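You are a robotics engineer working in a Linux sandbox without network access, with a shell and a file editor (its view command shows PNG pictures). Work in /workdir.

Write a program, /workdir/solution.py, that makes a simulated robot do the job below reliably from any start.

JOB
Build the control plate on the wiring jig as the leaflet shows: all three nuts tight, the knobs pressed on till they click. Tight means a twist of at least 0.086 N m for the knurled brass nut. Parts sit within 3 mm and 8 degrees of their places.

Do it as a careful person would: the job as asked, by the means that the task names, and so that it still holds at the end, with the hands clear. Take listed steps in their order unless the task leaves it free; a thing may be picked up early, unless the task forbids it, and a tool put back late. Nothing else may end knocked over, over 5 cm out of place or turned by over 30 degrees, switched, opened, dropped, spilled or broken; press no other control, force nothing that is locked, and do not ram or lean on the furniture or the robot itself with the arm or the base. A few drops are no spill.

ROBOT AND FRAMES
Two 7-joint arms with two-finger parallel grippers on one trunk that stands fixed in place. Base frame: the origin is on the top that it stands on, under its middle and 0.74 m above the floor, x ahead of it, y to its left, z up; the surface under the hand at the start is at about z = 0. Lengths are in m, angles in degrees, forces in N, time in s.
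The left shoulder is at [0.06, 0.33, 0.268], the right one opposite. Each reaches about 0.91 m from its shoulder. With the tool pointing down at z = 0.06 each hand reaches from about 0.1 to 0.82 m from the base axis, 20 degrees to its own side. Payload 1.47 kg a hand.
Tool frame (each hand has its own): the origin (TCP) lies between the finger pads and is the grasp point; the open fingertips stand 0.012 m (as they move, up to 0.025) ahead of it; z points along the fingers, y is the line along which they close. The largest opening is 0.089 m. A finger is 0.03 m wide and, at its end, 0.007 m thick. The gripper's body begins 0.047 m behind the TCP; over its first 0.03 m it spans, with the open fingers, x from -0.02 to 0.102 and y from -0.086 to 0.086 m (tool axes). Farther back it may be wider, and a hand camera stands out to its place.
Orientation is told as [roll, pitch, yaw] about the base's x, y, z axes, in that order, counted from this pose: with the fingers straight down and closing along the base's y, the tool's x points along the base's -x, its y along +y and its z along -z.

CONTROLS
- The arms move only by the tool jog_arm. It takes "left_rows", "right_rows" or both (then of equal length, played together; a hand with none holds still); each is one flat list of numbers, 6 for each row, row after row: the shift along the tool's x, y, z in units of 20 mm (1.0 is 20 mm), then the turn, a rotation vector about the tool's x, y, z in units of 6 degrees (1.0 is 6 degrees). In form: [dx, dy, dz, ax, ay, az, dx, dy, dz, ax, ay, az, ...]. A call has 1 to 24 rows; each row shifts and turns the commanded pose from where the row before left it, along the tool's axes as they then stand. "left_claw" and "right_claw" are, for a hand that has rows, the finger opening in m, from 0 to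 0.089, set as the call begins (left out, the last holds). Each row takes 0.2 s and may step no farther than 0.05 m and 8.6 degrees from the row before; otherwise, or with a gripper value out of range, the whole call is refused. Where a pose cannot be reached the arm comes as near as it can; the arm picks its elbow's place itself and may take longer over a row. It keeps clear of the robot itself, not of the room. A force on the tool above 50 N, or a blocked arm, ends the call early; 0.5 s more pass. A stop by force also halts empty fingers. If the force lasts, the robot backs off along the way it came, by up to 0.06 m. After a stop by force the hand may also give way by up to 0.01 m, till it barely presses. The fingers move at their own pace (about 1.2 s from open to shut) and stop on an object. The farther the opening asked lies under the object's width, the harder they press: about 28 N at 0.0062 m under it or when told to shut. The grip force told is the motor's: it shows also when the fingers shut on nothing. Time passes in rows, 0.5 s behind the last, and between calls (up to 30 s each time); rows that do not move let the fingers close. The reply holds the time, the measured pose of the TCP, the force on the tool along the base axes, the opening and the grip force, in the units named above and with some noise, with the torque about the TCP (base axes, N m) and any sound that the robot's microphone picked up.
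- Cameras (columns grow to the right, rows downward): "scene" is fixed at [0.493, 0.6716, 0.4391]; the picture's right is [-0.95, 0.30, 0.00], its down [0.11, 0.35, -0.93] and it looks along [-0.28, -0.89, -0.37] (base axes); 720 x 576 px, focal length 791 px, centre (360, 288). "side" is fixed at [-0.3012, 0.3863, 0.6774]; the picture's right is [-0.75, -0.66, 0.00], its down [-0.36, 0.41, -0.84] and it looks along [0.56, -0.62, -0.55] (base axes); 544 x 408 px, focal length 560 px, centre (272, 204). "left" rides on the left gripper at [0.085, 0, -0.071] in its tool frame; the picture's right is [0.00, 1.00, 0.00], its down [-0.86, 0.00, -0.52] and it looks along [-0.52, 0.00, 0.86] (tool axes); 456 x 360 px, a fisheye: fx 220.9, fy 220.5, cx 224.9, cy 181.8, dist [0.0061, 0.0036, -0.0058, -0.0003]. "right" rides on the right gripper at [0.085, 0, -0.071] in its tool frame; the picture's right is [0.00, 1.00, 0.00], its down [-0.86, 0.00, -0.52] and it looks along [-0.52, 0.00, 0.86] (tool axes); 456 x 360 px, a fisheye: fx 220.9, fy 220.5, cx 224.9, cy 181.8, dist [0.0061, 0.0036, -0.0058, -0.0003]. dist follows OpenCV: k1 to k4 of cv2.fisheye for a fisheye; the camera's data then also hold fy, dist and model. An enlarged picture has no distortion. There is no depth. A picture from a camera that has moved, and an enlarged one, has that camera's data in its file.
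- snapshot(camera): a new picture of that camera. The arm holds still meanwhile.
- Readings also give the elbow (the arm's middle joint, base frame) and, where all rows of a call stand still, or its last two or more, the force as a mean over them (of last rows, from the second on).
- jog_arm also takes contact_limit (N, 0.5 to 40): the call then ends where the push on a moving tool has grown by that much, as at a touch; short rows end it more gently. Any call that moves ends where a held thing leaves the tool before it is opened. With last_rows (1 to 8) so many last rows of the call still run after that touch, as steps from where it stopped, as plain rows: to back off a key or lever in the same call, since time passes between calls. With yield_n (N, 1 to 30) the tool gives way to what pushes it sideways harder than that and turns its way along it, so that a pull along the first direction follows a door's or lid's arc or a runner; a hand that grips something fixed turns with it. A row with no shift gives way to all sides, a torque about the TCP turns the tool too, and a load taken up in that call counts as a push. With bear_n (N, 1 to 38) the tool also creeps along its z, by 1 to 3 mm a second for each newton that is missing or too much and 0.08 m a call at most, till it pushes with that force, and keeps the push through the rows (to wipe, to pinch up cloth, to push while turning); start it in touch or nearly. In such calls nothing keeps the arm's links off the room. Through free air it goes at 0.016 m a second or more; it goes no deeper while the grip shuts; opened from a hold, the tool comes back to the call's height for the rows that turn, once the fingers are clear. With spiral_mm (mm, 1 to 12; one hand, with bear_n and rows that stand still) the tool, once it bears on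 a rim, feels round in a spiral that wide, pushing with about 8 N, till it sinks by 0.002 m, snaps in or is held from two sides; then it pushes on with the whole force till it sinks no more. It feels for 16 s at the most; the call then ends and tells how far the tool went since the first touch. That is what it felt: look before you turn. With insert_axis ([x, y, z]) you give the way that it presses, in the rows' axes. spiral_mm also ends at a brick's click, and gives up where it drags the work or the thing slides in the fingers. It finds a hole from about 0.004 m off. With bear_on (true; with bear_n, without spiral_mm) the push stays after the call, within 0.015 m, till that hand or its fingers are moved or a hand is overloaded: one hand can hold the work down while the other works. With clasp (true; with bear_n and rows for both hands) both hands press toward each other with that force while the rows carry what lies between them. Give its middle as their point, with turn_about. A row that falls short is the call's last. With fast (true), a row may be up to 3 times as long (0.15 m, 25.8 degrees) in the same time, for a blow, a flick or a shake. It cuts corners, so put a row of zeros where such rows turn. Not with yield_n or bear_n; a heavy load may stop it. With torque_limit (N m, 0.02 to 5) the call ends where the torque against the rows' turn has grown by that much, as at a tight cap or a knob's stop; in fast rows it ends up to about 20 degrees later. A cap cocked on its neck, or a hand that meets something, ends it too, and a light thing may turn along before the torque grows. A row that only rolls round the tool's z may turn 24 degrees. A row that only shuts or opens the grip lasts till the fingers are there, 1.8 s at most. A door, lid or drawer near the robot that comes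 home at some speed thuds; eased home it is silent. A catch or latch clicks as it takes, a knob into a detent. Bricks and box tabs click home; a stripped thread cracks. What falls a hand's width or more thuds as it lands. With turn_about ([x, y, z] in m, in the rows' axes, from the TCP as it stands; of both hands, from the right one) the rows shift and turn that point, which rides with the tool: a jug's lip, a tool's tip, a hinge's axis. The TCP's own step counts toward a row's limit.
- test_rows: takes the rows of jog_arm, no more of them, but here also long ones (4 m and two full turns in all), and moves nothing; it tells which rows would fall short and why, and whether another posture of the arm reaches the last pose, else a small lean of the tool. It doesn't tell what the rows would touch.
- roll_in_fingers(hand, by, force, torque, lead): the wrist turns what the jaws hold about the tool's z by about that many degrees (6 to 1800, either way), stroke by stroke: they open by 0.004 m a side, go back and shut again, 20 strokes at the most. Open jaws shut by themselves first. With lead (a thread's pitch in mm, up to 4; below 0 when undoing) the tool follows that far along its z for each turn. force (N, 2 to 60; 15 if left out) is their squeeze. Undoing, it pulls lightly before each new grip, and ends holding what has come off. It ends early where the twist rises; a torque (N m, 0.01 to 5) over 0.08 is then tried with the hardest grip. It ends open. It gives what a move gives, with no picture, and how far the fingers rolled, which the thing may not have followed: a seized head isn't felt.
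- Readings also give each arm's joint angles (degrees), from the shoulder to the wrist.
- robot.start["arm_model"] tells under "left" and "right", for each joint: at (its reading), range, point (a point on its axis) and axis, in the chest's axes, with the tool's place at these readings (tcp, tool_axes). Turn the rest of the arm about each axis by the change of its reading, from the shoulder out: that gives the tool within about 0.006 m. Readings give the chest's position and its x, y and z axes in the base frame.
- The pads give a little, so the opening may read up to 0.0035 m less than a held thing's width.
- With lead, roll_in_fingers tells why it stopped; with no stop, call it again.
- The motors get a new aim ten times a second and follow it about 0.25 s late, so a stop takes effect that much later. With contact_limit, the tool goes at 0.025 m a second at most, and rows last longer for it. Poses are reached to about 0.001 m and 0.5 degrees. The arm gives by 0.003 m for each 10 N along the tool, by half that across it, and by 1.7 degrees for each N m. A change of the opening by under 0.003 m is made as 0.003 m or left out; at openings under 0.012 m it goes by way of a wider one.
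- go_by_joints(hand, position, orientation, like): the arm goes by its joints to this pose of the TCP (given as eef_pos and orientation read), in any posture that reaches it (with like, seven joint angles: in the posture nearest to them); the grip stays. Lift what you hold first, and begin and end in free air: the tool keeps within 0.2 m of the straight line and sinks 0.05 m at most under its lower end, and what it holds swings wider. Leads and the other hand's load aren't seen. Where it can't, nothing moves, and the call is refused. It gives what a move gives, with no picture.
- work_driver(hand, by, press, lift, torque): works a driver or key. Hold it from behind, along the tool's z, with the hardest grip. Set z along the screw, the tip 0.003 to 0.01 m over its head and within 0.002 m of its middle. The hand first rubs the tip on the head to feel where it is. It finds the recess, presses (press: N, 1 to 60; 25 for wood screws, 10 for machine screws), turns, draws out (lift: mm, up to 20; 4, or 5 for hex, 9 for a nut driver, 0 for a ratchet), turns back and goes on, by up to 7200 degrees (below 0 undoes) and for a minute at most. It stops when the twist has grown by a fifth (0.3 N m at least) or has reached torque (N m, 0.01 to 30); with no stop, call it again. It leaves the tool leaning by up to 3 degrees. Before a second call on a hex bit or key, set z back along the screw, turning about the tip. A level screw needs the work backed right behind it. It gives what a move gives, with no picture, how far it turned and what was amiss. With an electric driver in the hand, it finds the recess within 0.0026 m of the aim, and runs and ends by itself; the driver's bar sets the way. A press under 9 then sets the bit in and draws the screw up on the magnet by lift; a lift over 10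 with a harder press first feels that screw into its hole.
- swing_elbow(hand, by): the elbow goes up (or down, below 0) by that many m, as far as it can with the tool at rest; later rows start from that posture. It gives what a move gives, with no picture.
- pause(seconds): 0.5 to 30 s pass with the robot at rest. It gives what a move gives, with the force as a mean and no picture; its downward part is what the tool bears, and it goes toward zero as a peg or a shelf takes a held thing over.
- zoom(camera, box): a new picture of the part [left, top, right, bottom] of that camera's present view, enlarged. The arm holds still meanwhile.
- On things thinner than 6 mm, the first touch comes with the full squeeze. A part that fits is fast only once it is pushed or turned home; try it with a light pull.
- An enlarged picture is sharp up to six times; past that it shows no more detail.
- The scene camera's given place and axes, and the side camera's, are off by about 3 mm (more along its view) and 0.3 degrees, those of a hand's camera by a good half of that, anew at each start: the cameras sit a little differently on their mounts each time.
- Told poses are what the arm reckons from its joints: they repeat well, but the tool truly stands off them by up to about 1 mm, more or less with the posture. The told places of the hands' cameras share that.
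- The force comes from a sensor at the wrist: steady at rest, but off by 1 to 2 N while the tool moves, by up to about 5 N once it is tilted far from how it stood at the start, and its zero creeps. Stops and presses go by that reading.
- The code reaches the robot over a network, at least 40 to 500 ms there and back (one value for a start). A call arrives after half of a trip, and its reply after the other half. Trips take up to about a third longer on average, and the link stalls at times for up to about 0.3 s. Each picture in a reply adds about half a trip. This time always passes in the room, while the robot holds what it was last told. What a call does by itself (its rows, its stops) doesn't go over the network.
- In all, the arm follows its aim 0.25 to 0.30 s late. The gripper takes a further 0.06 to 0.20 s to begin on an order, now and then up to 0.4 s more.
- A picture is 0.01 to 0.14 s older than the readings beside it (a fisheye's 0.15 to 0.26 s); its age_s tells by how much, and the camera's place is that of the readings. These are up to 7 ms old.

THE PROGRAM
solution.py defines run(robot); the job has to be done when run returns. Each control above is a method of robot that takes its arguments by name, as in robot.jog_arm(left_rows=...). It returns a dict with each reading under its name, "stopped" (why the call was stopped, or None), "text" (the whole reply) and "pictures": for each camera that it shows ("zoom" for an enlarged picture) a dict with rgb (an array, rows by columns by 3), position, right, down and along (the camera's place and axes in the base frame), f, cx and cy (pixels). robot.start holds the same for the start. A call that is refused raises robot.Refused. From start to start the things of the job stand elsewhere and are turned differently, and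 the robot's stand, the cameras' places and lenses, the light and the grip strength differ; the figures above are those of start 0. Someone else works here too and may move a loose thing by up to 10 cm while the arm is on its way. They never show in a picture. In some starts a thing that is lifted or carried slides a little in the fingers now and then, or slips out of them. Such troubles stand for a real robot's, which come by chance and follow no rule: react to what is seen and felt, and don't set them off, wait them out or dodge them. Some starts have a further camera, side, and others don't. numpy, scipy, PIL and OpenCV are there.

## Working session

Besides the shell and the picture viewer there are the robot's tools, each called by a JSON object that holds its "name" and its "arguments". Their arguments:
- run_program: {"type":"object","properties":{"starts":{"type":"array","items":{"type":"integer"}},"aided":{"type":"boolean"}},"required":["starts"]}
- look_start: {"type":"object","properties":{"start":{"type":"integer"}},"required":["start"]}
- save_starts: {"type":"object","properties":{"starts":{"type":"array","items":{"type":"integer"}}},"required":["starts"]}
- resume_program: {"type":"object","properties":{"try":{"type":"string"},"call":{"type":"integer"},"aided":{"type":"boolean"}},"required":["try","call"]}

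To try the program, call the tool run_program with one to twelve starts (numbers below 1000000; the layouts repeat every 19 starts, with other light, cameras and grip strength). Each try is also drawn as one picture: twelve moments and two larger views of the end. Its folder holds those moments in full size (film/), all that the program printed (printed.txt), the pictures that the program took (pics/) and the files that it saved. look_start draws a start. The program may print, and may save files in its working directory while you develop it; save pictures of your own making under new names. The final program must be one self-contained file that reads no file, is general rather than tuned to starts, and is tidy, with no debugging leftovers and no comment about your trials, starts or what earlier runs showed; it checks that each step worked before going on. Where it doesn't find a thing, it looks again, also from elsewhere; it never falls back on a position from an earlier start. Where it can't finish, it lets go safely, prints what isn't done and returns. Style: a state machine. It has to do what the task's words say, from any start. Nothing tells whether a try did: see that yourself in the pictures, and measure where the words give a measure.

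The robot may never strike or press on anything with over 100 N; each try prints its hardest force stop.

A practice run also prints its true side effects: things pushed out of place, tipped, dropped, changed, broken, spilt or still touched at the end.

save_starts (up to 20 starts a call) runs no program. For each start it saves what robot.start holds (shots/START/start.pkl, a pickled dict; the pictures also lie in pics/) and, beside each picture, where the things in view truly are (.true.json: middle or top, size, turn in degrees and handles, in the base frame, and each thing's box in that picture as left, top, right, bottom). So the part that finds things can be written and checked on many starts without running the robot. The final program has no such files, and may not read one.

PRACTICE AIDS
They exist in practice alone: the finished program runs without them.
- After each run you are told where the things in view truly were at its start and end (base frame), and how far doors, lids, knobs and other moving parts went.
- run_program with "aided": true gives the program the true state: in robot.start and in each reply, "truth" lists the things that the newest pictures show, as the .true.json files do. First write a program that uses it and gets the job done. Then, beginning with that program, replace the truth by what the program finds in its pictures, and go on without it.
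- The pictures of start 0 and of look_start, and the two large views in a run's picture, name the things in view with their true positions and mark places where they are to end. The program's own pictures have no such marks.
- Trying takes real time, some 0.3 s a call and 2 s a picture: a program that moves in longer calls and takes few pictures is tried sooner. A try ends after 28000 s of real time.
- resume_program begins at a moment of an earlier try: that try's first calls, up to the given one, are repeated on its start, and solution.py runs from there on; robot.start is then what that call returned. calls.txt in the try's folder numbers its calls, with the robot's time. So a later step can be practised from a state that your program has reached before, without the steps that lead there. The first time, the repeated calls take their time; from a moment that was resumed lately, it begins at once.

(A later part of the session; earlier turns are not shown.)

View /workdir/view/m1.png

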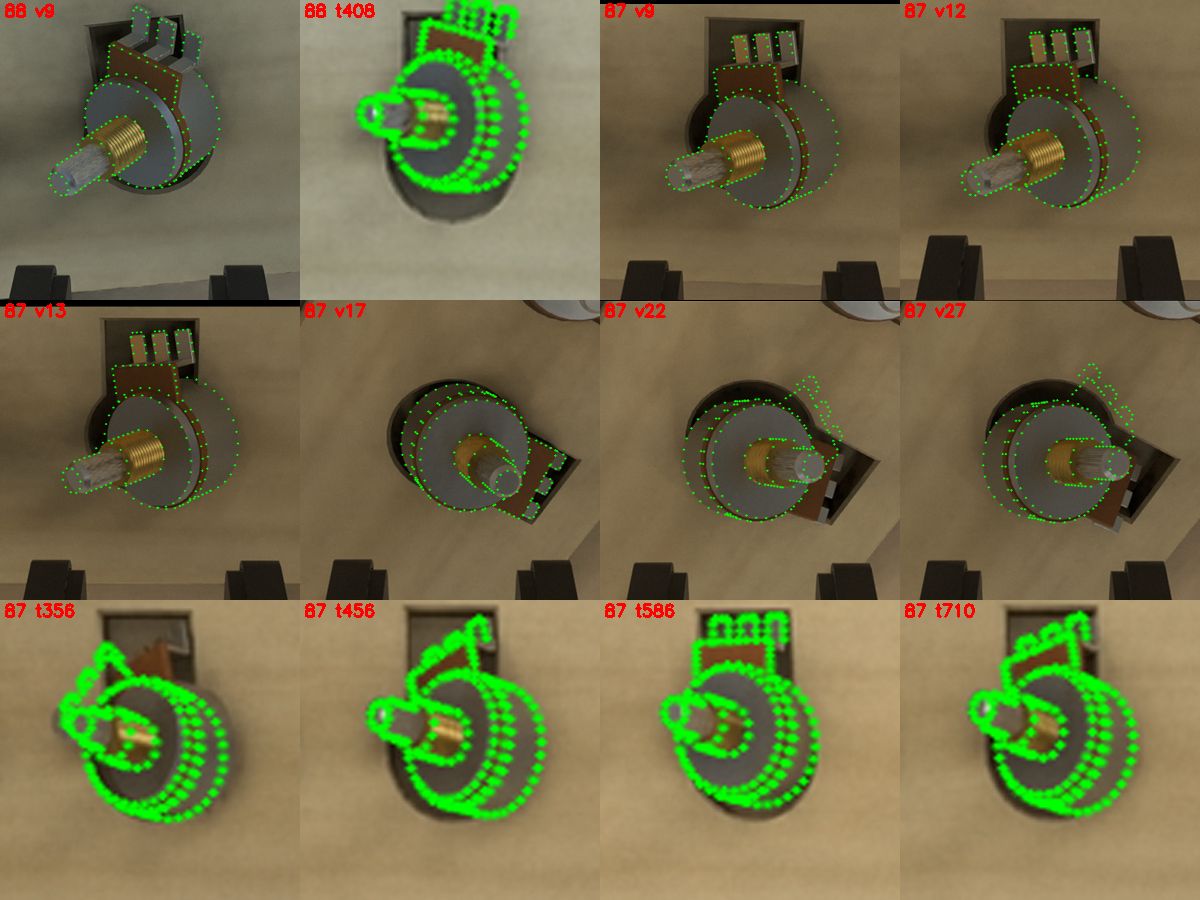

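```bash
cd /workdir && ls && wc -l src/*.py
```

```text
__pycache__
build.sh
dev
exp
final.sh
pics
runs
shots
solution.py
src
start0
view
    57 src/10_head.py
    29 src/15_debug.py
   293 src/20_arm.py
   197 src/25_shapes.py
   165 src/30_picture.py
   176 src/40_survey.py
   377 src/50_bench.py
   302 src/60_plan.py
   505 src/70_job.py
  2101 total
```

```bash
cd /workdir && cat src/10_head.py src/20_arm.py
```

```text
"""Builds the control plate on the wiring jig: pots, plate, nuts, knobs.

The left hand does the assembly and finds everything with its own camera; the
right hand only fetches what the left cannot reach.  Lengths are in mm, angles
in degrees, forces in N, all in the base frame unless a name says otherwise.
"""
from dataclasses import dataclass, field, replace
from functools import cached_property, lru_cache
from itertools import chain, product

import cv2
import numpy as np
from scipy.ndimage import minimum_filter1d
from scipy.spatial.transform import Rotation

UP = np.array([0.0, 0.0, 1.0])


class Trouble(Exception):
    """A step did not work out; the state machine decides what comes next."""


def turn(axis, degrees):
    return Rotation.from_euler(axis, degrees, degrees=True).as_matrix()


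def swivel(vector):
    """The rotation matrix of a rotation vector in radians."""
    return Rotation.from_rotvec(vector).as_matrix()


def bearing(vector):
    return float(np.degrees(np.arctan2(vector[1], vector[0])))


def level(degrees):
    """The level unit vector with this bearing."""
    return np.array([np.cos(np.radians(degrees)), np.sin(np.radians(degrees)), 0.0])


def wrap(degrees, period=360.0):
    return (degrees + period / 2) % period - period / 2


def apart(a, b):
    """The distance of two points, seen from above."""
    return float(np.hypot(a[0] - b[0], a[1] - b[1]))


def at_height(point, z):
    return np.array([point[0], point[1], z], float)


def along_ray(eye, point, z):
    """The point at height z that looks, from the eye, to be where this one is."""
    return eye + (point - eye) * (z - eye[2]) / (point[2] - eye[2])


# ------------------------------------------------------------------ the arms

SHOULDER = {"left": np.array([60.0, 330.0, 268.0]), "right": np.array([60.0, -330.0, 268.0])}
FINGERS_DOWN = np.diag([-1.0, 1.0, -1.0])
CAMERA_PLACE = np.array([85.0, 0.0, -71.0])
GIVE = np.array([0.15, 0.15, 0.3])      # mm by which the arm yields to a newton, across and along the fingers
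STILL = np.zeros(6)             # a row that does not move
TIP = 25.4                      # how far the fingertips stand ahead of the TCP when nearly shut


def tip_ahead(opening):
    return float(np.interp(opening, [0, 10, 20, 30, 40, 60, 89], [24.7, 25.3, 25.5, 25.1, 24.5, 21.5, 12.4]))


@dataclass
class Pose:
    """A TCP pose with level jaws: the yaw, then a tilt about the closing line."""
    p: np.ndarray
    yaw: float
    tilt: float = 0.0

    @property
    def R(self):
        return turn("z", self.yaw) @ turn("y", self.tilt) @ FINGERS_DOWN

    def shifted(self, by):
        return replace(self, p=self.p + by)

    def at_height(self, z):
        return replace(self, p=at_height(self.p, z))

    @staticmethod
    def placing(tool_point, point, yaw, tilt=0.0):
        """The pose that puts a point given in tool axes at a point of the room."""
        pose = Pose(np.asarray(point, float), yaw, tilt)
        return pose.shifted(-pose.R @ tool_point)


class Arm:
    """One arm with its gripper and camera; it keeps track of the commanded pose."""

    def __init__(self, robot, name, readings):
        self.robot, self.name, self.readings = robot, name, readings
        self.shoulder = SHOULDER[name]
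        camera = robot.start["pictures"][name]
        self.lens = {key: camera[key] for key in ("f", "cx", "cy", "dist")}
        self.view_size = np.array(camera["rgb"].shape[1::-1], float)
        self.camera_place = (1000 * np.array(camera["position"]) - self.p) @ self.R
        self.camera_axes = np.array([camera[axis] for axis in ("right", "down", "along")]) @ self.R
        self.mount = np.zeros(6)    # camera's error: shift (mm) and turn (rad) in its own axes
        self.heard = []
        self.resync()

    def read(self, what):
        return np.array(self.readings[f"{self.name}_{what}"], float)

    @property
    def p(self):
        return 1000 * self.read("eef_pos")

    @property
    def R(self):
        return turn("xyz", self.read("orientation")) @ FINGERS_DOWN

    @property
    def opening(self):
        return 1000 * float(self.read("width"))

    @property
    def squeezing(self):
        return float(self.read("finger_force")) > 8 and self.opening > 2.5

    @property
    def pose(self):
        """The commanded pose, its yaw counted the way that the wrist is wound."""
        p, R = self.aim
        yaw = bearing(R[:, 1]) - 90
        wrist = self.read("joint angles")[6] * (1 if self.name == "left" else -1)
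        wound = bearing(p - self.shoulder) + 180 + wrist
        tilt = np.degrees(np.arctan2(R[2, 0], -R[2, 2]))
        return Pose(p.copy(), wound + wrap(yaw - wound), float(tilt))

    def resync(self):
        self.aim = (self.p, self.R)

    def call(self, control, **arguments):
        """Runs a control that moves this arm; returns the reply."""
        reply = getattr(self.robot, control)(**arguments)
        self.readings.update(reply)
        self.heard += [line for line in reply["text"].splitlines() if line.startswith("heard")]
        return reply

    def winding(self, pose):
        """The pose's yaw from the arm's heading; the wrist allows 5 to 355."""
        return (pose.yaw - bearing(pose.p - self.shoulder)) % 360

    def path(self, poses, step, turn_step=7.0):
        """Small steps through the poses, turning the way that the wrist allows."""
        steps, last = [], self.pose
        for pose in poses:
            yaw = bearing(pose.p - self.shoulder) + self.winding(pose)
            angle = np.hypot(yaw - last.yaw, pose.tilt - last.tilt)
            count = int(np.ceil(max(np.linalg.norm(pose.p - last.p) / step, angle / turn_step, 1)))
            steps += [Pose(last.p + k * (pose.p - last.p), last.yaw + k * (yaw - last.yaw),
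                           last.tilt + k * (pose.tilt - last.tilt)) for k in np.arange(1, count + 1) / count]
            last = steps[-1]
        return steps

    def rows(self, steps):
        rows, (p, R) = [], self.aim
        for pose in steps:
            spin = Rotation.from_matrix(R.T @ pose.R).as_rotvec(degrees=True)
            rows.append(np.r_[R.T @ (pose.p - p) / 20, spin / 6])
            p, R = pose.p, pose.R
        return rows

    def shifts(self, way, step):
        """Rows that shift the tool this way without turning it."""
        count = max(1, int(np.ceil(np.linalg.norm(way) / step)))
        return [np.r_[self.aim[1].T @ way / count / 20, 0, 0, 0]] * count

    def astray(self, mm, degrees):
        """Whether the tool is farther than this from the commanded pose."""
        p, R = self.aim
        return np.linalg.norm(p - self.p) > mm or np.degrees(Rotation.from_matrix(R.T @ self.R).magnitude()) > degrees

    def may_reach(self, pose):
        """A quick guess whether the pose is within the arm's span and the wrist's range."""
        flange = pose.p - 247 * pose.R[:, 2]
        outward = level(bearing(flange - self.shoulder))
        across = outward - pose.R[:, 2] * (outward @ pose.R[:, 2])
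        wrist = flange - 76 * across / max(np.linalg.norm(across), 1e-6) - self.shoulder
        return 125 < np.hypot(*wrist[:2]) and np.linalg.norm(wrist) < 640 and 15 < self.winding(pose) < 345

    def reaches(self, *poses):
        """Whether the arm can go through these poses, clear of the robot itself."""
        rows = self.rows(self.path(poses, 400, 60))
        try:
            reply = self.robot.test_rows(**{f"{self.name}_rows": np.ravel(rows).tolist()})
        except self.robot.Refused:
            return False
        return reply["text"].startswith("every row is in reach")

    def jog(self, rows, opening=None, **options):
        """Plays up to 24 rows; returns why they were stopped, or None."""
        if opening is not None:
            options[f"{self.name}_claw"] = opening / 1000
        stop = self.call("jog_arm", **{f"{self.name}_rows": np.ravel(rows).tolist()}, **options)["stopped"]
        start, R = self.aim
        p = start
        for row in rows:
            p, R = p + 20 * R @ row[:3], R @ swivel(np.radians(6 * row[3:]))
        if stop and "on the row's line" in stop:
            way = (p - start) / max(np.linalg.norm(p - start), 1e-9)
            p = start + way * (way @ (self.p - start))
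        self.aim = (p, R)
        if stop and "on the row's line" not in stop:
            self.resync()
        return stop

    def move(self, *poses, step=36.0, opening=None):
        """Goes through the poses in free air."""
        steps, mends = self.path(poses, step), 0
        while steps:
            stop = self.jog(self.rows(steps[:23]) + [STILL], opening)
            steps = steps[23:]
            if stop or self.astray(12, 4) or mends == 3 and self.astray(3.5, 1.5):
                log("move", stop, self.p, self.aim[0], mends) #D
                self.resync()
                raise Trouble(f"the {self.name} arm was stopped: {stop or 'it fell short'}")
            if self.astray(1.8, 0.7):
                self.resync()
                mends += not steps
                steps = self.path(steps[:1] or poses[-1:], step) + steps[1:] if mends <= 3 else []

    def strive(self, *poses):
        """Goes toward each pose in turn, a little at a time, as far as the arm can."""
        for pose in poses:
            for _ in range(12):
                steps = self.path([pose], 30)
                self.jog(self.rows(steps[:6]) + [STILL])
                self.resync()
                if len(steps) <= 6:
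                    break

    @property
    def contorted(self):
        """Whether the wrist has flipped over, which takes away the usual range of its winding."""
        joints = self.read("joint angles")
        return joints[5] < 0 or abs(joints[4]) > 100

    def take_plain_posture(self, pose):
        """Goes by the joints to an upright pose high over the table, with the wrist unflipped.

        The left elbow stands up; the right one leans inward, away from the wall.
        """
        heading, wrist = bearing(pose.p - self.shoulder), self.winding(pose) - 180
        like = {"left": [-heading, -14, 0, 107, 0, 87, wrist],
                "right": [heading - 60, -24, 47, 106, 17, 90, -wrist - 16]}[self.name]
        try:
            self.call("go_by_joints", hand=self.name, position=(pose.p / 1000).tolist(),
                      orientation=[0, 0, wrap(pose.yaw)], like=like)
        except self.robot.Refused as refusal:
            print(f"The {self.name} arm keeps its posture: {refusal}")
        self.resync()
        log("posture", self.read("joint angles"), self.p) #D

    def grip(self, opening):
        self.jog([STILL], opening)

    def look(self, points):
        """An enlarged picture that takes in these points of the room, once the arm is at rest."""
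        self.call("pause", seconds=0.5)
        q = ((np.asarray(points, float) - self.p) @ self.R - self.camera_place) @ self.camera_axes.T
        off_axis = np.maximum(np.hypot(q[:, 0], q[:, 1]), 1e-9)
        angle = np.arctan2(off_axis, q[:, 2])
        radius = angle * (1 + np.polyval(np.r_[self.lens["dist"][::-1], 0], angle ** 2))
        pixels = [self.lens["cx"], self.lens["cy"]] + self.lens["f"] * q[:, :2] * (radius / off_axis)[:, None]
        size = self.view_size
        half = np.clip(np.ptp(pixels, axis=0).max() / 2, size[0] / 12, size[1] / 2)
        middle = np.clip((pixels.min(0) + pixels.max(0)) / 2, half, size - half)
        reply = self.robot.zoom(camera=self.name, box=np.r_[middle - half, middle + half].tolist())
        return Picture(reply["pictures"]["zoom"], self)

    def look_at(self, point, radius):
        return self.look(np.asarray(point) + radius * np.r_[np.eye(3), -np.eye(3)])

    def settle(self, pose, within=0.3, tries=5):
        """Goes to the pose and trims away what the joints' friction leaves of the way."""
        aim = pose
        for _ in range(tries):
            self.move(aim)
            miss = self.p - pose.p
            if np.hypot(*miss[:2]) < within:
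                break
            aim = aim.shifted(-0.6 * miss)

    def feel(self, way, limit=3.0, step=2.5):
        """Goes this way slowly; tells whether it touched something."""
        rows = self.shifts(way, step)
        for first in range(0, len(rows), 24):
            stop = self.jog(rows[first:first + 24], contact_limit=limit)
            if stop and "as much as was asked" not in stop:
                raise Trouble(f"the {self.name} arm was stopped: {stop}")
            if stop:
                return True
        return False

    def bear(self, force, **options):
        """Pushes along the fingers with this force; with spiral_mm it feels for a hole meanwhile."""
        self.jog([STILL] * 3, bear_n=force, **options)
        self.resync()

    def push(self, forces, done):
        """From a touch, presses straight down with each force in turn till done() holds, and lets off again.

        Each step also steers out the sideways force that comes of the arm's give.
        """
        touch = self.aim[0]
        for force in forces:
            if done():
                break
            miss = force * UP - self.read("force")
            stop = self.jog(self.shifts(-np.clip(GIVE * miss, -2, 2), 2) + [STILL] * 2)
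            log(f"  pushed {force} {self.p - touch} aim {self.aim[0] - touch} {self.read('force')} {self.heard} {stop}") #D
            if stop:
                break
        self.jog(self.shifts(touch + 3 * UP - self.aim[0], 4) + [STILL])

    def twist(self, degrees, step, **options):
        """Rolls the tool about the fingers' line; tells whether a torque stopped it."""
        count = max(1, int(np.ceil(abs(degrees) / step)))
        before = self.pose.yaw #D
        stop = self.jog([np.array([0, 0, 0, 0, 0, degrees / count / 6])] * count + [STILL], **options)
        log(f"   twist {degrees} -> {before - self.pose.yaw:.0f} F {self.read('force')} T {1000 * self.read('ft_torque')} off {self.p - self.aim[0]} {stop}") #D
        if stop and "torque" not in stop:
            raise Trouble(f"the {self.name} arm was stopped: {stop}")
        return bool(stop)

    def rise(self, height):
        """Goes straight up from wherever the tool is, also out of a push."""
        self.jog(self.shifts(height * UP, max(10, height / 20)) + [STILL])
        if self.astray(1.8, 0.7):
            self.resync()

    def in_hand(self, body):
        """A body of the room, told in the tool's axes."""
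        return Body(body.shape, (body.p - self.p) @ self.R, self.R.T @ body.R)

    def in_room(self, held):
        return Body(held.shape, self.p + self.R @ held.p, self.R @ held.R)
```

```bash
cd /workdir && cat src/25_shapes.py src/30_picture.py
```

```text
# ------------------------------------------------------------------ the parts' shapes

PITCH = 45.0                    # from pocket to pocket, and from hole to hole
JIG_TOP, POCKET_FLOOR = 22.0, 13.0
POT_FACE, BUSHING_TOP, SHAFT_TOP = 13.7, 23.5, 33.5     # above the pot's bottom
PLATE_THICK, REST_TOP = 2.3, 14.1
NUT_HEIGHT, NUT_ON_PEG, BOARD_TOP = 6.0, 21.0, 14.0
KNOB_RADIUS, KNOB_HEIGHT = 9.35, 18.0
PLATE_DOWN = POCKET_FLOOR + POT_FACE
NUT_DOWN, NUT_LANDED = 29.3, 34.5           # heights of a nut's bottom: tight, and on the first thread
KNOB_DOWN, KNOB_LANDED = 37.0, 38.2         # heights of a knob's bottom: clicked, and just put on
SLOTS = (0, -1, 1)              # the pockets, in pitches from the middle one


def corners(half_x, half_y, bottom, top):
    return np.array(list(product((-half_x, half_x), (-half_y, half_y), (bottom, top))), float)


def ring(radius, z, centre=(0, 0), arc=(0, 360), count=32):
    """Points on a level circle, each with its tangent."""
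    a = np.radians(arc[0] + (np.arange(count) + 0.5) * (arc[1] - arc[0]) / count)
    c, s = np.cos(a), np.sin(a)
    return np.c_[centre[0] + radius * c, centre[1] + radius * s, z + 0 * a, -s, c, 0 * a]


def line(a, b, count=8):
    a, b = np.array(a, float), np.array(b, float)
    along = (np.arange(count)[:, None] + 0.5) / count
    return np.c_[a + along * (b - a), np.tile((b - a) / np.linalg.norm(b - a), (count, 1))]


def enters_box(start, way, low, high):
    """Whether each ray passes through the box."""
    way = np.where(abs(way) < 1e-9, 1e-9, way)
    t0, t1 = (np.array(low) - start) / way, (np.array(high) - start) / way
    return np.maximum(np.minimum(t0, t1).max(1), 0) < np.maximum(t0, t1).min(1)


def enters_cylinder(start, way, radius, bottom, top):
    rise = np.where(abs(way[:, 2]) < 1e-9, 1e-9, way[:, 2])
    t0, t1 = (bottom - start[:, 2]) / rise, (top - start[:, 2]) / rise
    first, last = np.maximum(np.minimum(t0, t1), 0), np.maximum(t0, t1)
    nearest = -(start[:, :2] * way[:, :2]).sum(1) / np.maximum((way[:, :2] ** 2).sum(1), 1e-9)
    closest = start[:, :2] + np.clip(nearest, first, last)[:, None] * way[:, :2]
    return (first < last) & (np.hypot(*closest.T) < radius)


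def flanks(band, eye):
    """The two contour lines of a band (radius, z, radius, z) about the z axis, seen from the eye."""
    r0, z0, r1, z1 = band
    cosine = (r0 + (r1 - r0) / (z1 - z0) * (eye[2] - z0)) / max(np.hypot(*eye[:2]), 1e-6)
    if abs(cosine) > 0.9:
        return []
    count = int(np.ceil(np.hypot(r1 - r0, z1 - z0) / 1.4))
    ways = [level(bearing(eye) + side * np.degrees(np.arccos(cosine))) for side in (-1, 1)]
    return [line(at_height(r0 * way, z0), at_height(r1 * way, z1), count) for way in ways]


@dataclass(eq=False)
class Shape:
    """The edges of a part in its own axes, and the solids that it is made of."""
    edges: list = field(default_factory=list)
    bands: list = field(default_factory=list)           # round walls, seen by their contours
    cylinders: list = field(default_factory=list)       # radius, bottom, top, about the z axis
    boxes: list = field(default_factory=list)           # low corner, high corner

    @cached_property
    def hull(self):
        """Points on the outside of the solids."""
        rims = [ring(radius, z, count=24)[:, :3] for radius, *ends in self.cylinders for z in ends]
        grids = [list(product(*[np.linspace(a, b, int(np.ceil((b - a) / 8)) + 1) for a, b in zip(*box)]))
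                 for box in self.boxes]
        return np.concatenate(rims + grids)

    def outline(self, eye):
        """The edge points and tangents that are seen from the eye."""
        edges = np.concatenate(self.edges + [side for band in self.bands for side in flanks(band, eye)])
        seen = ~self.hides(edges[:, :3], eye)
        return edges[seen, :3], edges[seen, 3:]

    def distance(self, points):
        """How far each point is from the solids."""
        radius, z = np.hypot(points[..., 0], points[..., 1]), points[..., 2]
        gaps = [np.hypot(np.maximum(radius - r, 0), np.maximum(np.maximum(bottom - z, z - top), 0))
                for r, bottom, top in self.cylinders]
        gaps += [np.linalg.norm(points - np.clip(points, low, high), axis=-1) for low, high in self.boxes]
        return np.min(gaps, axis=0)

    def hides(self, points, eye, skin=0.15):
        hidden = np.zeros(len(points), bool)
        for radius, bottom, top in self.cylinders:
            hidden |= enters_cylinder(points, eye - points, radius - skin, bottom + skin, top - skin)
        for low, high in self.boxes:
            hidden |= enters_box(points, eye - points, np.add(low, skin), np.subtract(high, skin))
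        return hidden


def jig_shape():
    """The origin lies on the top, in the middle pocket; the slots point along x."""
    edges = []
    for y in (-PITCH, 0, PITCH):
        edges += [ring(12.6, -0.7, (0, y), (47, 313), 24), line([24.9, y - 7.6, -0.7], [24.9, y + 7.6, -0.7], 5)]
        edges += [line([10.5, y + side, -0.7], [24, y + side, -0.7], 4) for side in (-8.65, 8.65)]
    for side in (-1, 1):
        edges += [line([38 * side, -92, 0], [38 * side, 92, 0], 24),
                  line([-32, 99.5 * side, 0], [32, 99.5 * side, 0], 10)]
        edges += [ring(3.6, 0.3, (26 * side, y), count=10) for y in (-88, 88)]
    return Shape(edges, boxes=[([-38, -99.5, -JIG_TOP], [38, 99.5, -0.7])])


def pot_shape(lugs=True):
    """The origin lies in the middle of the bottom; the lugs point along x."""
    edges = [ring(12.0, 0.2), ring(12.2, 10.0), ring(12.2, 11.5), ring(11.2, POT_FACE),
             ring(4.5, POT_FACE, count=12), ring(4.5, BUSHING_TOP, count=12), ring(2.3, SHAFT_TOP, count=10)]
    cylinders = [(12.0, 0, 10), (12.2, 10, 11.5), (11.2, 11.5, POT_FACE),
                 (4.5, POT_FACE, BUSHING_TOP), (3.0, BUSHING_TOP, SHAFT_TOP - 0.6)]
    bands = [(12.0, 1, 12.0, 9), (4.5, 14.7, 4.5, 22.5), (3.0, 24.5, 3.0, 32)]
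    if not lugs:
        return Shape(edges, bands, cylinders)
    edges += [line([10.5, y, 11.5], [16.5, y, 11.5], 5) for y in (-8, 8)] + [line([16.5, -8, 11.5], [16.5, 8, 11.5])]
    for y in (-6, 0, 6):
        edges.append(line([22, y - 1.75, 5.3], [22, y + 1.75, 5.3], 3))
        edges += [line([17, y + side, 5.3], [22, y + side, 5.3], 3) for side in (-1.75, 1.75)]
    return Shape(edges, bands, cylinders, [([0, -8, 10], [16.5, 8, 11.5]), ([14, -7.7, 4.8], [22, 7.7, 5.3])])


def rest_shape():
    """Two feet and a low spine; the origin lies between the feet's tops, and the spine runs along y."""
    edges = []
    for side in (-1, 1):
        edges += [line([-28, 61 * side, 0], [28, 61 * side, 0], 10), line([8 * side, -45, -10], [8 * side, 45, -10], 14)]
        for y in (-1, 1):
            edges += [line([10 * side, 49 * y, 0], [28 * side, 49 * y, 0], 4),
                      line([28 * side, 49 * y, 0], [28 * side, 61 * y, 0], 3)]
    feet = [([-28, y - 6, -REST_TOP], [28, y + 6, 0]) for y in (-55, 55)]
    return Shape(edges, boxes=feet + [([-8, -55, -REST_TOP], [8, 55, -10])])


def plate_shape():
    """The origin lies under the middle hole; the plate's length runs along y."""
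    z = PLATE_THICK
    edges = [ring(5.0, z, (0, y), count=16) for y in (-PITCH, 0, PITCH)]
    for side in (-1, 1):
        edges += [ring(1.9, z, (0, 74 * side), count=6), ring(17, z, (0, 66 * side), (0, 180 * side), 14),
                  line([17 * side, -66, z], [17 * side, 66, z], 30)]
    return Shape(edges, boxes=[([-17, -70, 0], [17, 70, z]), ([-11, -79, 0], [11, 79, z])])


JIG, POT, POT_BODY, PLATE, REST = jig_shape(), pot_shape(), pot_shape(lugs=False), plate_shape(), rest_shape()
NUT = Shape([ring(7.97, NUT_HEIGHT), ring(4.81, NUT_HEIGHT, count=24), ring(8.1, 0), ring(4.81, 0, count=24)],
            [(8.15, 0.5, 8.15, 5.5)], [(7.9, 0, NUT_HEIGHT)])
KNOB = Shape([ring(9.15, 0), ring(3.3, 0), ring(8.8, 16.2)],
             [(KNOB_RADIUS, 0.5, KNOB_RADIUS, 13.5), (8.5, 16.35, 5.5, 17.5), (5.5, 17.5, 0.5, 18.3)],
             [(KNOB_RADIUS, 0.3, 13.5), (8.8, 0, 16.2), (5.5, 16.2, 17.5)])
STEM = Shape([ring(4.5, BUSHING_TOP, count=16), ring(2.3, SHAFT_TOP, count=12), ring(5.0, 16.2, count=16)],
             [(4.5, 17, 4.5, 22.5), (3.0, 24.5, 3.0, 32)], [(4.5, 16.2, BUSHING_TOP), (3.0, BUSHING_TOP, SHAFT_TOP - 0.6)])
SHAFT = Shape([ring(2.3, SHAFT_TOP, count=16)], [(3.0, 28.5, 3.0, 32.5)], [(3.0, BUSHING_TOP, SHAFT_TOP - 0.6)])
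STEM_WITH_NUT = Shape([ring(7.97, 22.6), ring(4.81, 22.6), ring(2.3, SHAFT_TOP, count=12)],
                      [(3.0, 24.5, 3.0, 32)], [(7.9, 16.6, 22.6), (3.0, BUSHING_TOP, SHAFT_TOP - 0.6)])
PEG = Shape(cylinders=[(4.5, 0, 26)])


@dataclass
class Body:
    """A shape at a place."""
    shape: Shape
    p: np.ndarray
    R: np.ndarray = field(default_factory=lambda: np.eye(3))

    @property
    def yaw(self):
        return bearing(self.R[:, 0])

    @property
    def lean(self):
        return float(np.degrees(np.arccos(np.clip(self.R[2, 2], -1, 1))))

    @property
    def hull(self):
        return self.point(self.shape.hull)

    def shifted(self, by):
        return replace(self, p=self.p + by)

    def turned(self, degrees):
        return replace(self, R=self.R @ turn("z", degrees))

    def point(self, own):
        return self.p + np.asarray(own, float) @ self.R.T

    def own(self, point):
        return (np.asarray(point, float) - self.p) @ self.R

    def distance(self, points):
        return self.shape.distance(self.own(points))


# ------------------------------------------------------------------ pictures

def direction_maps(slope_a, slope_b, slack):
    """For each of eight directions, how clear an edge across it lies within some pixels of each pixel."""
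    across = [np.linalg.norm(slope_a * np.float32(np.cos(a)) + slope_b * np.float32(np.sin(a)), axis=2)
              for a in np.arange(8) * np.pi / 8]
    disc = cv2.getStructuringElement(cv2.MORPH_ELLIPSE, (2 * int(slack / 2) + 1,) * 2)
    maps = [np.clip((across[k] - across[k - 4] - 0.008) / 0.05, 0, 1) for k in range(8)]
    return np.array([cv2.GaussianBlur(cv2.dilate(one, disc), (0, 0), max(slack / 2, 0.6)) for one in maps])


def direction_of(normals):
    return np.round(np.arctan2(normals[:, 1], normals[:, 0]) * 8 / np.pi).astype(int) % 8


class Picture:
    """A pinhole picture from a hand's camera, and the fitting of shapes to its edges."""

    def __init__(self, shot, arm):
        self.rgb, self.arm, self.opening = shot["rgb"], arm, arm.opening
        self.f, self.centre = shot["f"], np.array([shot["cx"], shot["cy"]]) - 0.5
        self.told_eye = 1000 * np.array(shot["position"])
        self.told_axes = np.array([shot["right"], shot["down"], shot["along"]])
        self.tool_axes = self.told_axes.T @ arm.camera_axes
        self.tcp = self.told_eye - self.tool_axes @ arm.camera_place
        self.size = np.array(self.rgb.shape[1::-1])
        logs = np.log(cv2.GaussianBlur(self.rgb.astype(np.float32), (0, 0), 1.0) + 25)
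        self.slopes = cv2.Sobel(logs, -1, 1, 0) / 8, cv2.Sobel(logs, -1, 0, 1) / 8
        self.maps = {}

    @property
    def eye(self):
        return self.told_eye + self.arm.mount[:3] @ self.told_axes

    @property
    def axes(self):
        return swivel(self.arm.mount[3:]) @ self.told_axes

    def project(self, points):
        q = (points - self.eye) @ self.axes.T
        return self.centre + self.f * q[..., :2] / np.maximum(q[..., 2:], 1.0)

    def pixels_per_mm(self, point):
        return self.f / float((point - self.eye) @ self.axes[2])

    def shows(self, points):
        """Whether the points lie in the picture and are not behind the fingers."""
        pixels = self.project(points)
        shown = ((pixels > 3) & (pixels < self.size - 4)).all(1)
        start, eye = (points - self.tcp) @ self.tool_axes, (self.eye - self.tcp) @ self.tool_axes
        inner, tip = self.opening / 2 - 0.3, tip_ahead(self.opening) + 0.7
        for side in (-1, 1):
            for thick, end in ((9.5, tip), (14, tip - 20), (36, tip - 42)):
                y = sorted([side * inner, side * (inner + thick)])
                shown &= ~enters_box(start, eye - start, [-16, y[0], -60], [16, y[1], end])
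        return shown

    def outline(self, body, others=()):
        """The body's visible edge points, their pixels and the edges' normals in the picture."""
        points, tangents = body.shape.outline(body.own(self.eye))
        points, tangents = body.point(points), tangents @ body.R.T
        seen = self.shows(points)
        for other in others:
            seen &= ~other.shape.hides(other.own(points), other.own(self.eye), skin=-0.5)
        points, pixels = points[seen], self.project(points[seen])
        along = self.project(points + 0.1 * tangents[seen]) - pixels
        along /= np.maximum(np.linalg.norm(along, axis=1, keepdims=True), 1e-9)
        return points, pixels, along[:, ::-1] * [-1, 1]

    def sample(self, image, pixels, mode=cv2.INTER_LINEAR):
        return cv2.remap(image, np.ascontiguousarray(pixels, np.float32), None, mode)

    def edges_near(self, pixels, normals, reach, scale):
        """For each pixel, the offset of the likeliest edge along its normal, and its clearness.

        The slopes are averaged over a millimetre of the edge, which quiets the picture's grain.
        """
        steps = np.arange(-reach - 0.5, reach + 0.6, 0.5)
        track = pixels[:, None] + steps[None, :, None] * normals[:, None]
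        along = scale * normals[:, None, ::-1] * [1, -1]
        across = sum(self.sample(self.slopes[k], track + mm * along, cv2.INTER_CUBIC) * normals[:, k, None, None]
                     for k in (0, 1) for mm in (-0.6, -0.3, 0, 0.3, 0.6))
        across = np.linalg.norm(across, axis=2) / 5
        before, here, after = across[:, :-2], across[:, 1:-1], across[:, 2:]
        peaks = np.where((here >= before) & (here >= after), here, 0)
        best = np.argmax(np.sqrt(peaks) * np.exp(-0.7 * (steps[1:-1] / reach) ** 2), axis=1)
        at = np.arange(len(best)), best
        nudge = 0.25 * (after[at] - before[at]) / np.maximum(2 * here[at] - before[at] - after[at], 1e-6)
        return steps[1:-1][best] + np.clip(nudge, -0.25, 0.25), np.clip((peaks[at] - 0.015) / 0.035, 0, 1)

    def support(self, body, others=()):
        """The share of the body's visible outline that lies on edges of the picture."""
        points, pixels, normals = self.outline(body, others)
        if len(points) < 12:
            return 0.0
        scale = self.pixels_per_mm(body.p)
        slack = max(1.0, 0.3 * scale)
        offsets, clearness = self.edges_near(pixels, normals, 2 * slack, scale)
        return float(np.mean(clearness * np.exp(-0.5 * (offsets / slack) ** 2)))

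    def search(self, bodies, radius, step=1.0, others=()):
        """The best of these bodies, each tried at level shifts up to the radius, and its score."""
        grid = np.arange(-int(radius / step), int(radius / step) + 1) * step
        shifts = np.array([[x, y, 0] for x in grid for y in grid if np.hypot(x, y) <= radius])
        slack = round(2 * step * self.pixels_per_mm(bodies[0].p)) / 2
        if slack not in self.maps:
            self.maps[slack] = direction_maps(*self.slopes, slack)
        best, best_score = bodies[0], 0.0
        for body in bodies:
            points, _, normals = self.outline(body, others)
            if len(points) < 12:
                continue
            pixels = np.clip(np.round(self.project(points + shifts[:, None])), 0, self.size - 1).astype(int)
            scores = self.maps[slack][direction_of(normals), pixels[..., 1], pixels[..., 0]].mean(1)
            if scores.max() > best_score:
                best, best_score = body.shifted(shifts[scores.argmax()]), float(scores.max())
        return best, best_score


def fit(pictures, body, doubt, reach=1.5, others=(), mount_doubt=np.zeros(6), axes=np.eye(3)):
    """Draws a body onto the pictures' edges.

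    doubt says how far it may be off: three shifts (mm) and three turns (degrees) along the
    given axes.  With mount_doubt, the camera's mount is corrected as well.
    """
    arm = pictures[0].arm
    scale = np.r_[doubt[:3], np.radians(doubt[3:]), mount_doubt[:3], np.radians(mount_doubt[3:])]
    gone = np.zeros(12)
    for window in np.geomspace(reach, 0.3, 9):
        normal_matrix, pull = np.eye(12), -gone
        for picture in pictures:
            points, pixels, normals = picture.outline(body, others)
            if not len(points):
                continue
            span = max(1.5, window * picture.pixels_per_mm(body.p))
            offsets, clearness = picture.edges_near(pixels, normals, span, picture.pixels_per_mm(body.p))
            q = (points - picture.eye) @ picture.axes.T
            by_q = picture.f / q[:, 2:] * np.c_[normals, -(normals * q[:, :2]).sum(1) / q[:, 2]]
            by_point = by_q @ picture.axes
            J = np.c_[by_point @ axes, np.cross(points - body.p, by_point) @ axes, -by_q, np.cross(q, by_q)] * scale
            weight = clearness / (1 + (offsets / (0.35 * span)) ** 2) / 2.0 ** 2
            normal_matrix = normal_matrix + J.T @ (J * weight[:, None])
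            pull = pull + J.T @ (weight * offsets)
        change = np.linalg.solve(normal_matrix, pull)
        gone += change
        change *= scale
        body = replace(body, p=body.p + axes @ change[:3], R=swivel(axes @ change[3:6]) @ body.R)
        arm.mount = arm.mount + change[6:]
    return body


def fit_mount(pictures, jig):
    """Finds the jig and the camera's error together, from pictures that were taken from all sides.

    The error shifts the jig's image along with the tool, so a first guess comes from where each picture has it.
    """
    arm = pictures[0].arm
    arm.mount = np.zeros(6)
    seen = np.concatenate([picture.search([jig], 12, 1.5)[0].p[:2] for picture in pictures])
    effects = np.concatenate([np.c_[np.eye(2), -picture.tool_axes[:2, :2]] for picture in pictures])
    guess = np.linalg.lstsq(effects, seen, rcond=None)[0]
    arm.mount[:3] = arm.camera_axes @ at_height(guess[2:], 0)
    jig = replace(jig, p=at_height(guess, jig.p[2]))
    return fit(pictures, jig, [3, 3, 0.5, 0.1, 0.1, 2], reach=4, mount_doubt=np.array([3, 3, 3, 0.2, 0.2, 0.2]))
```

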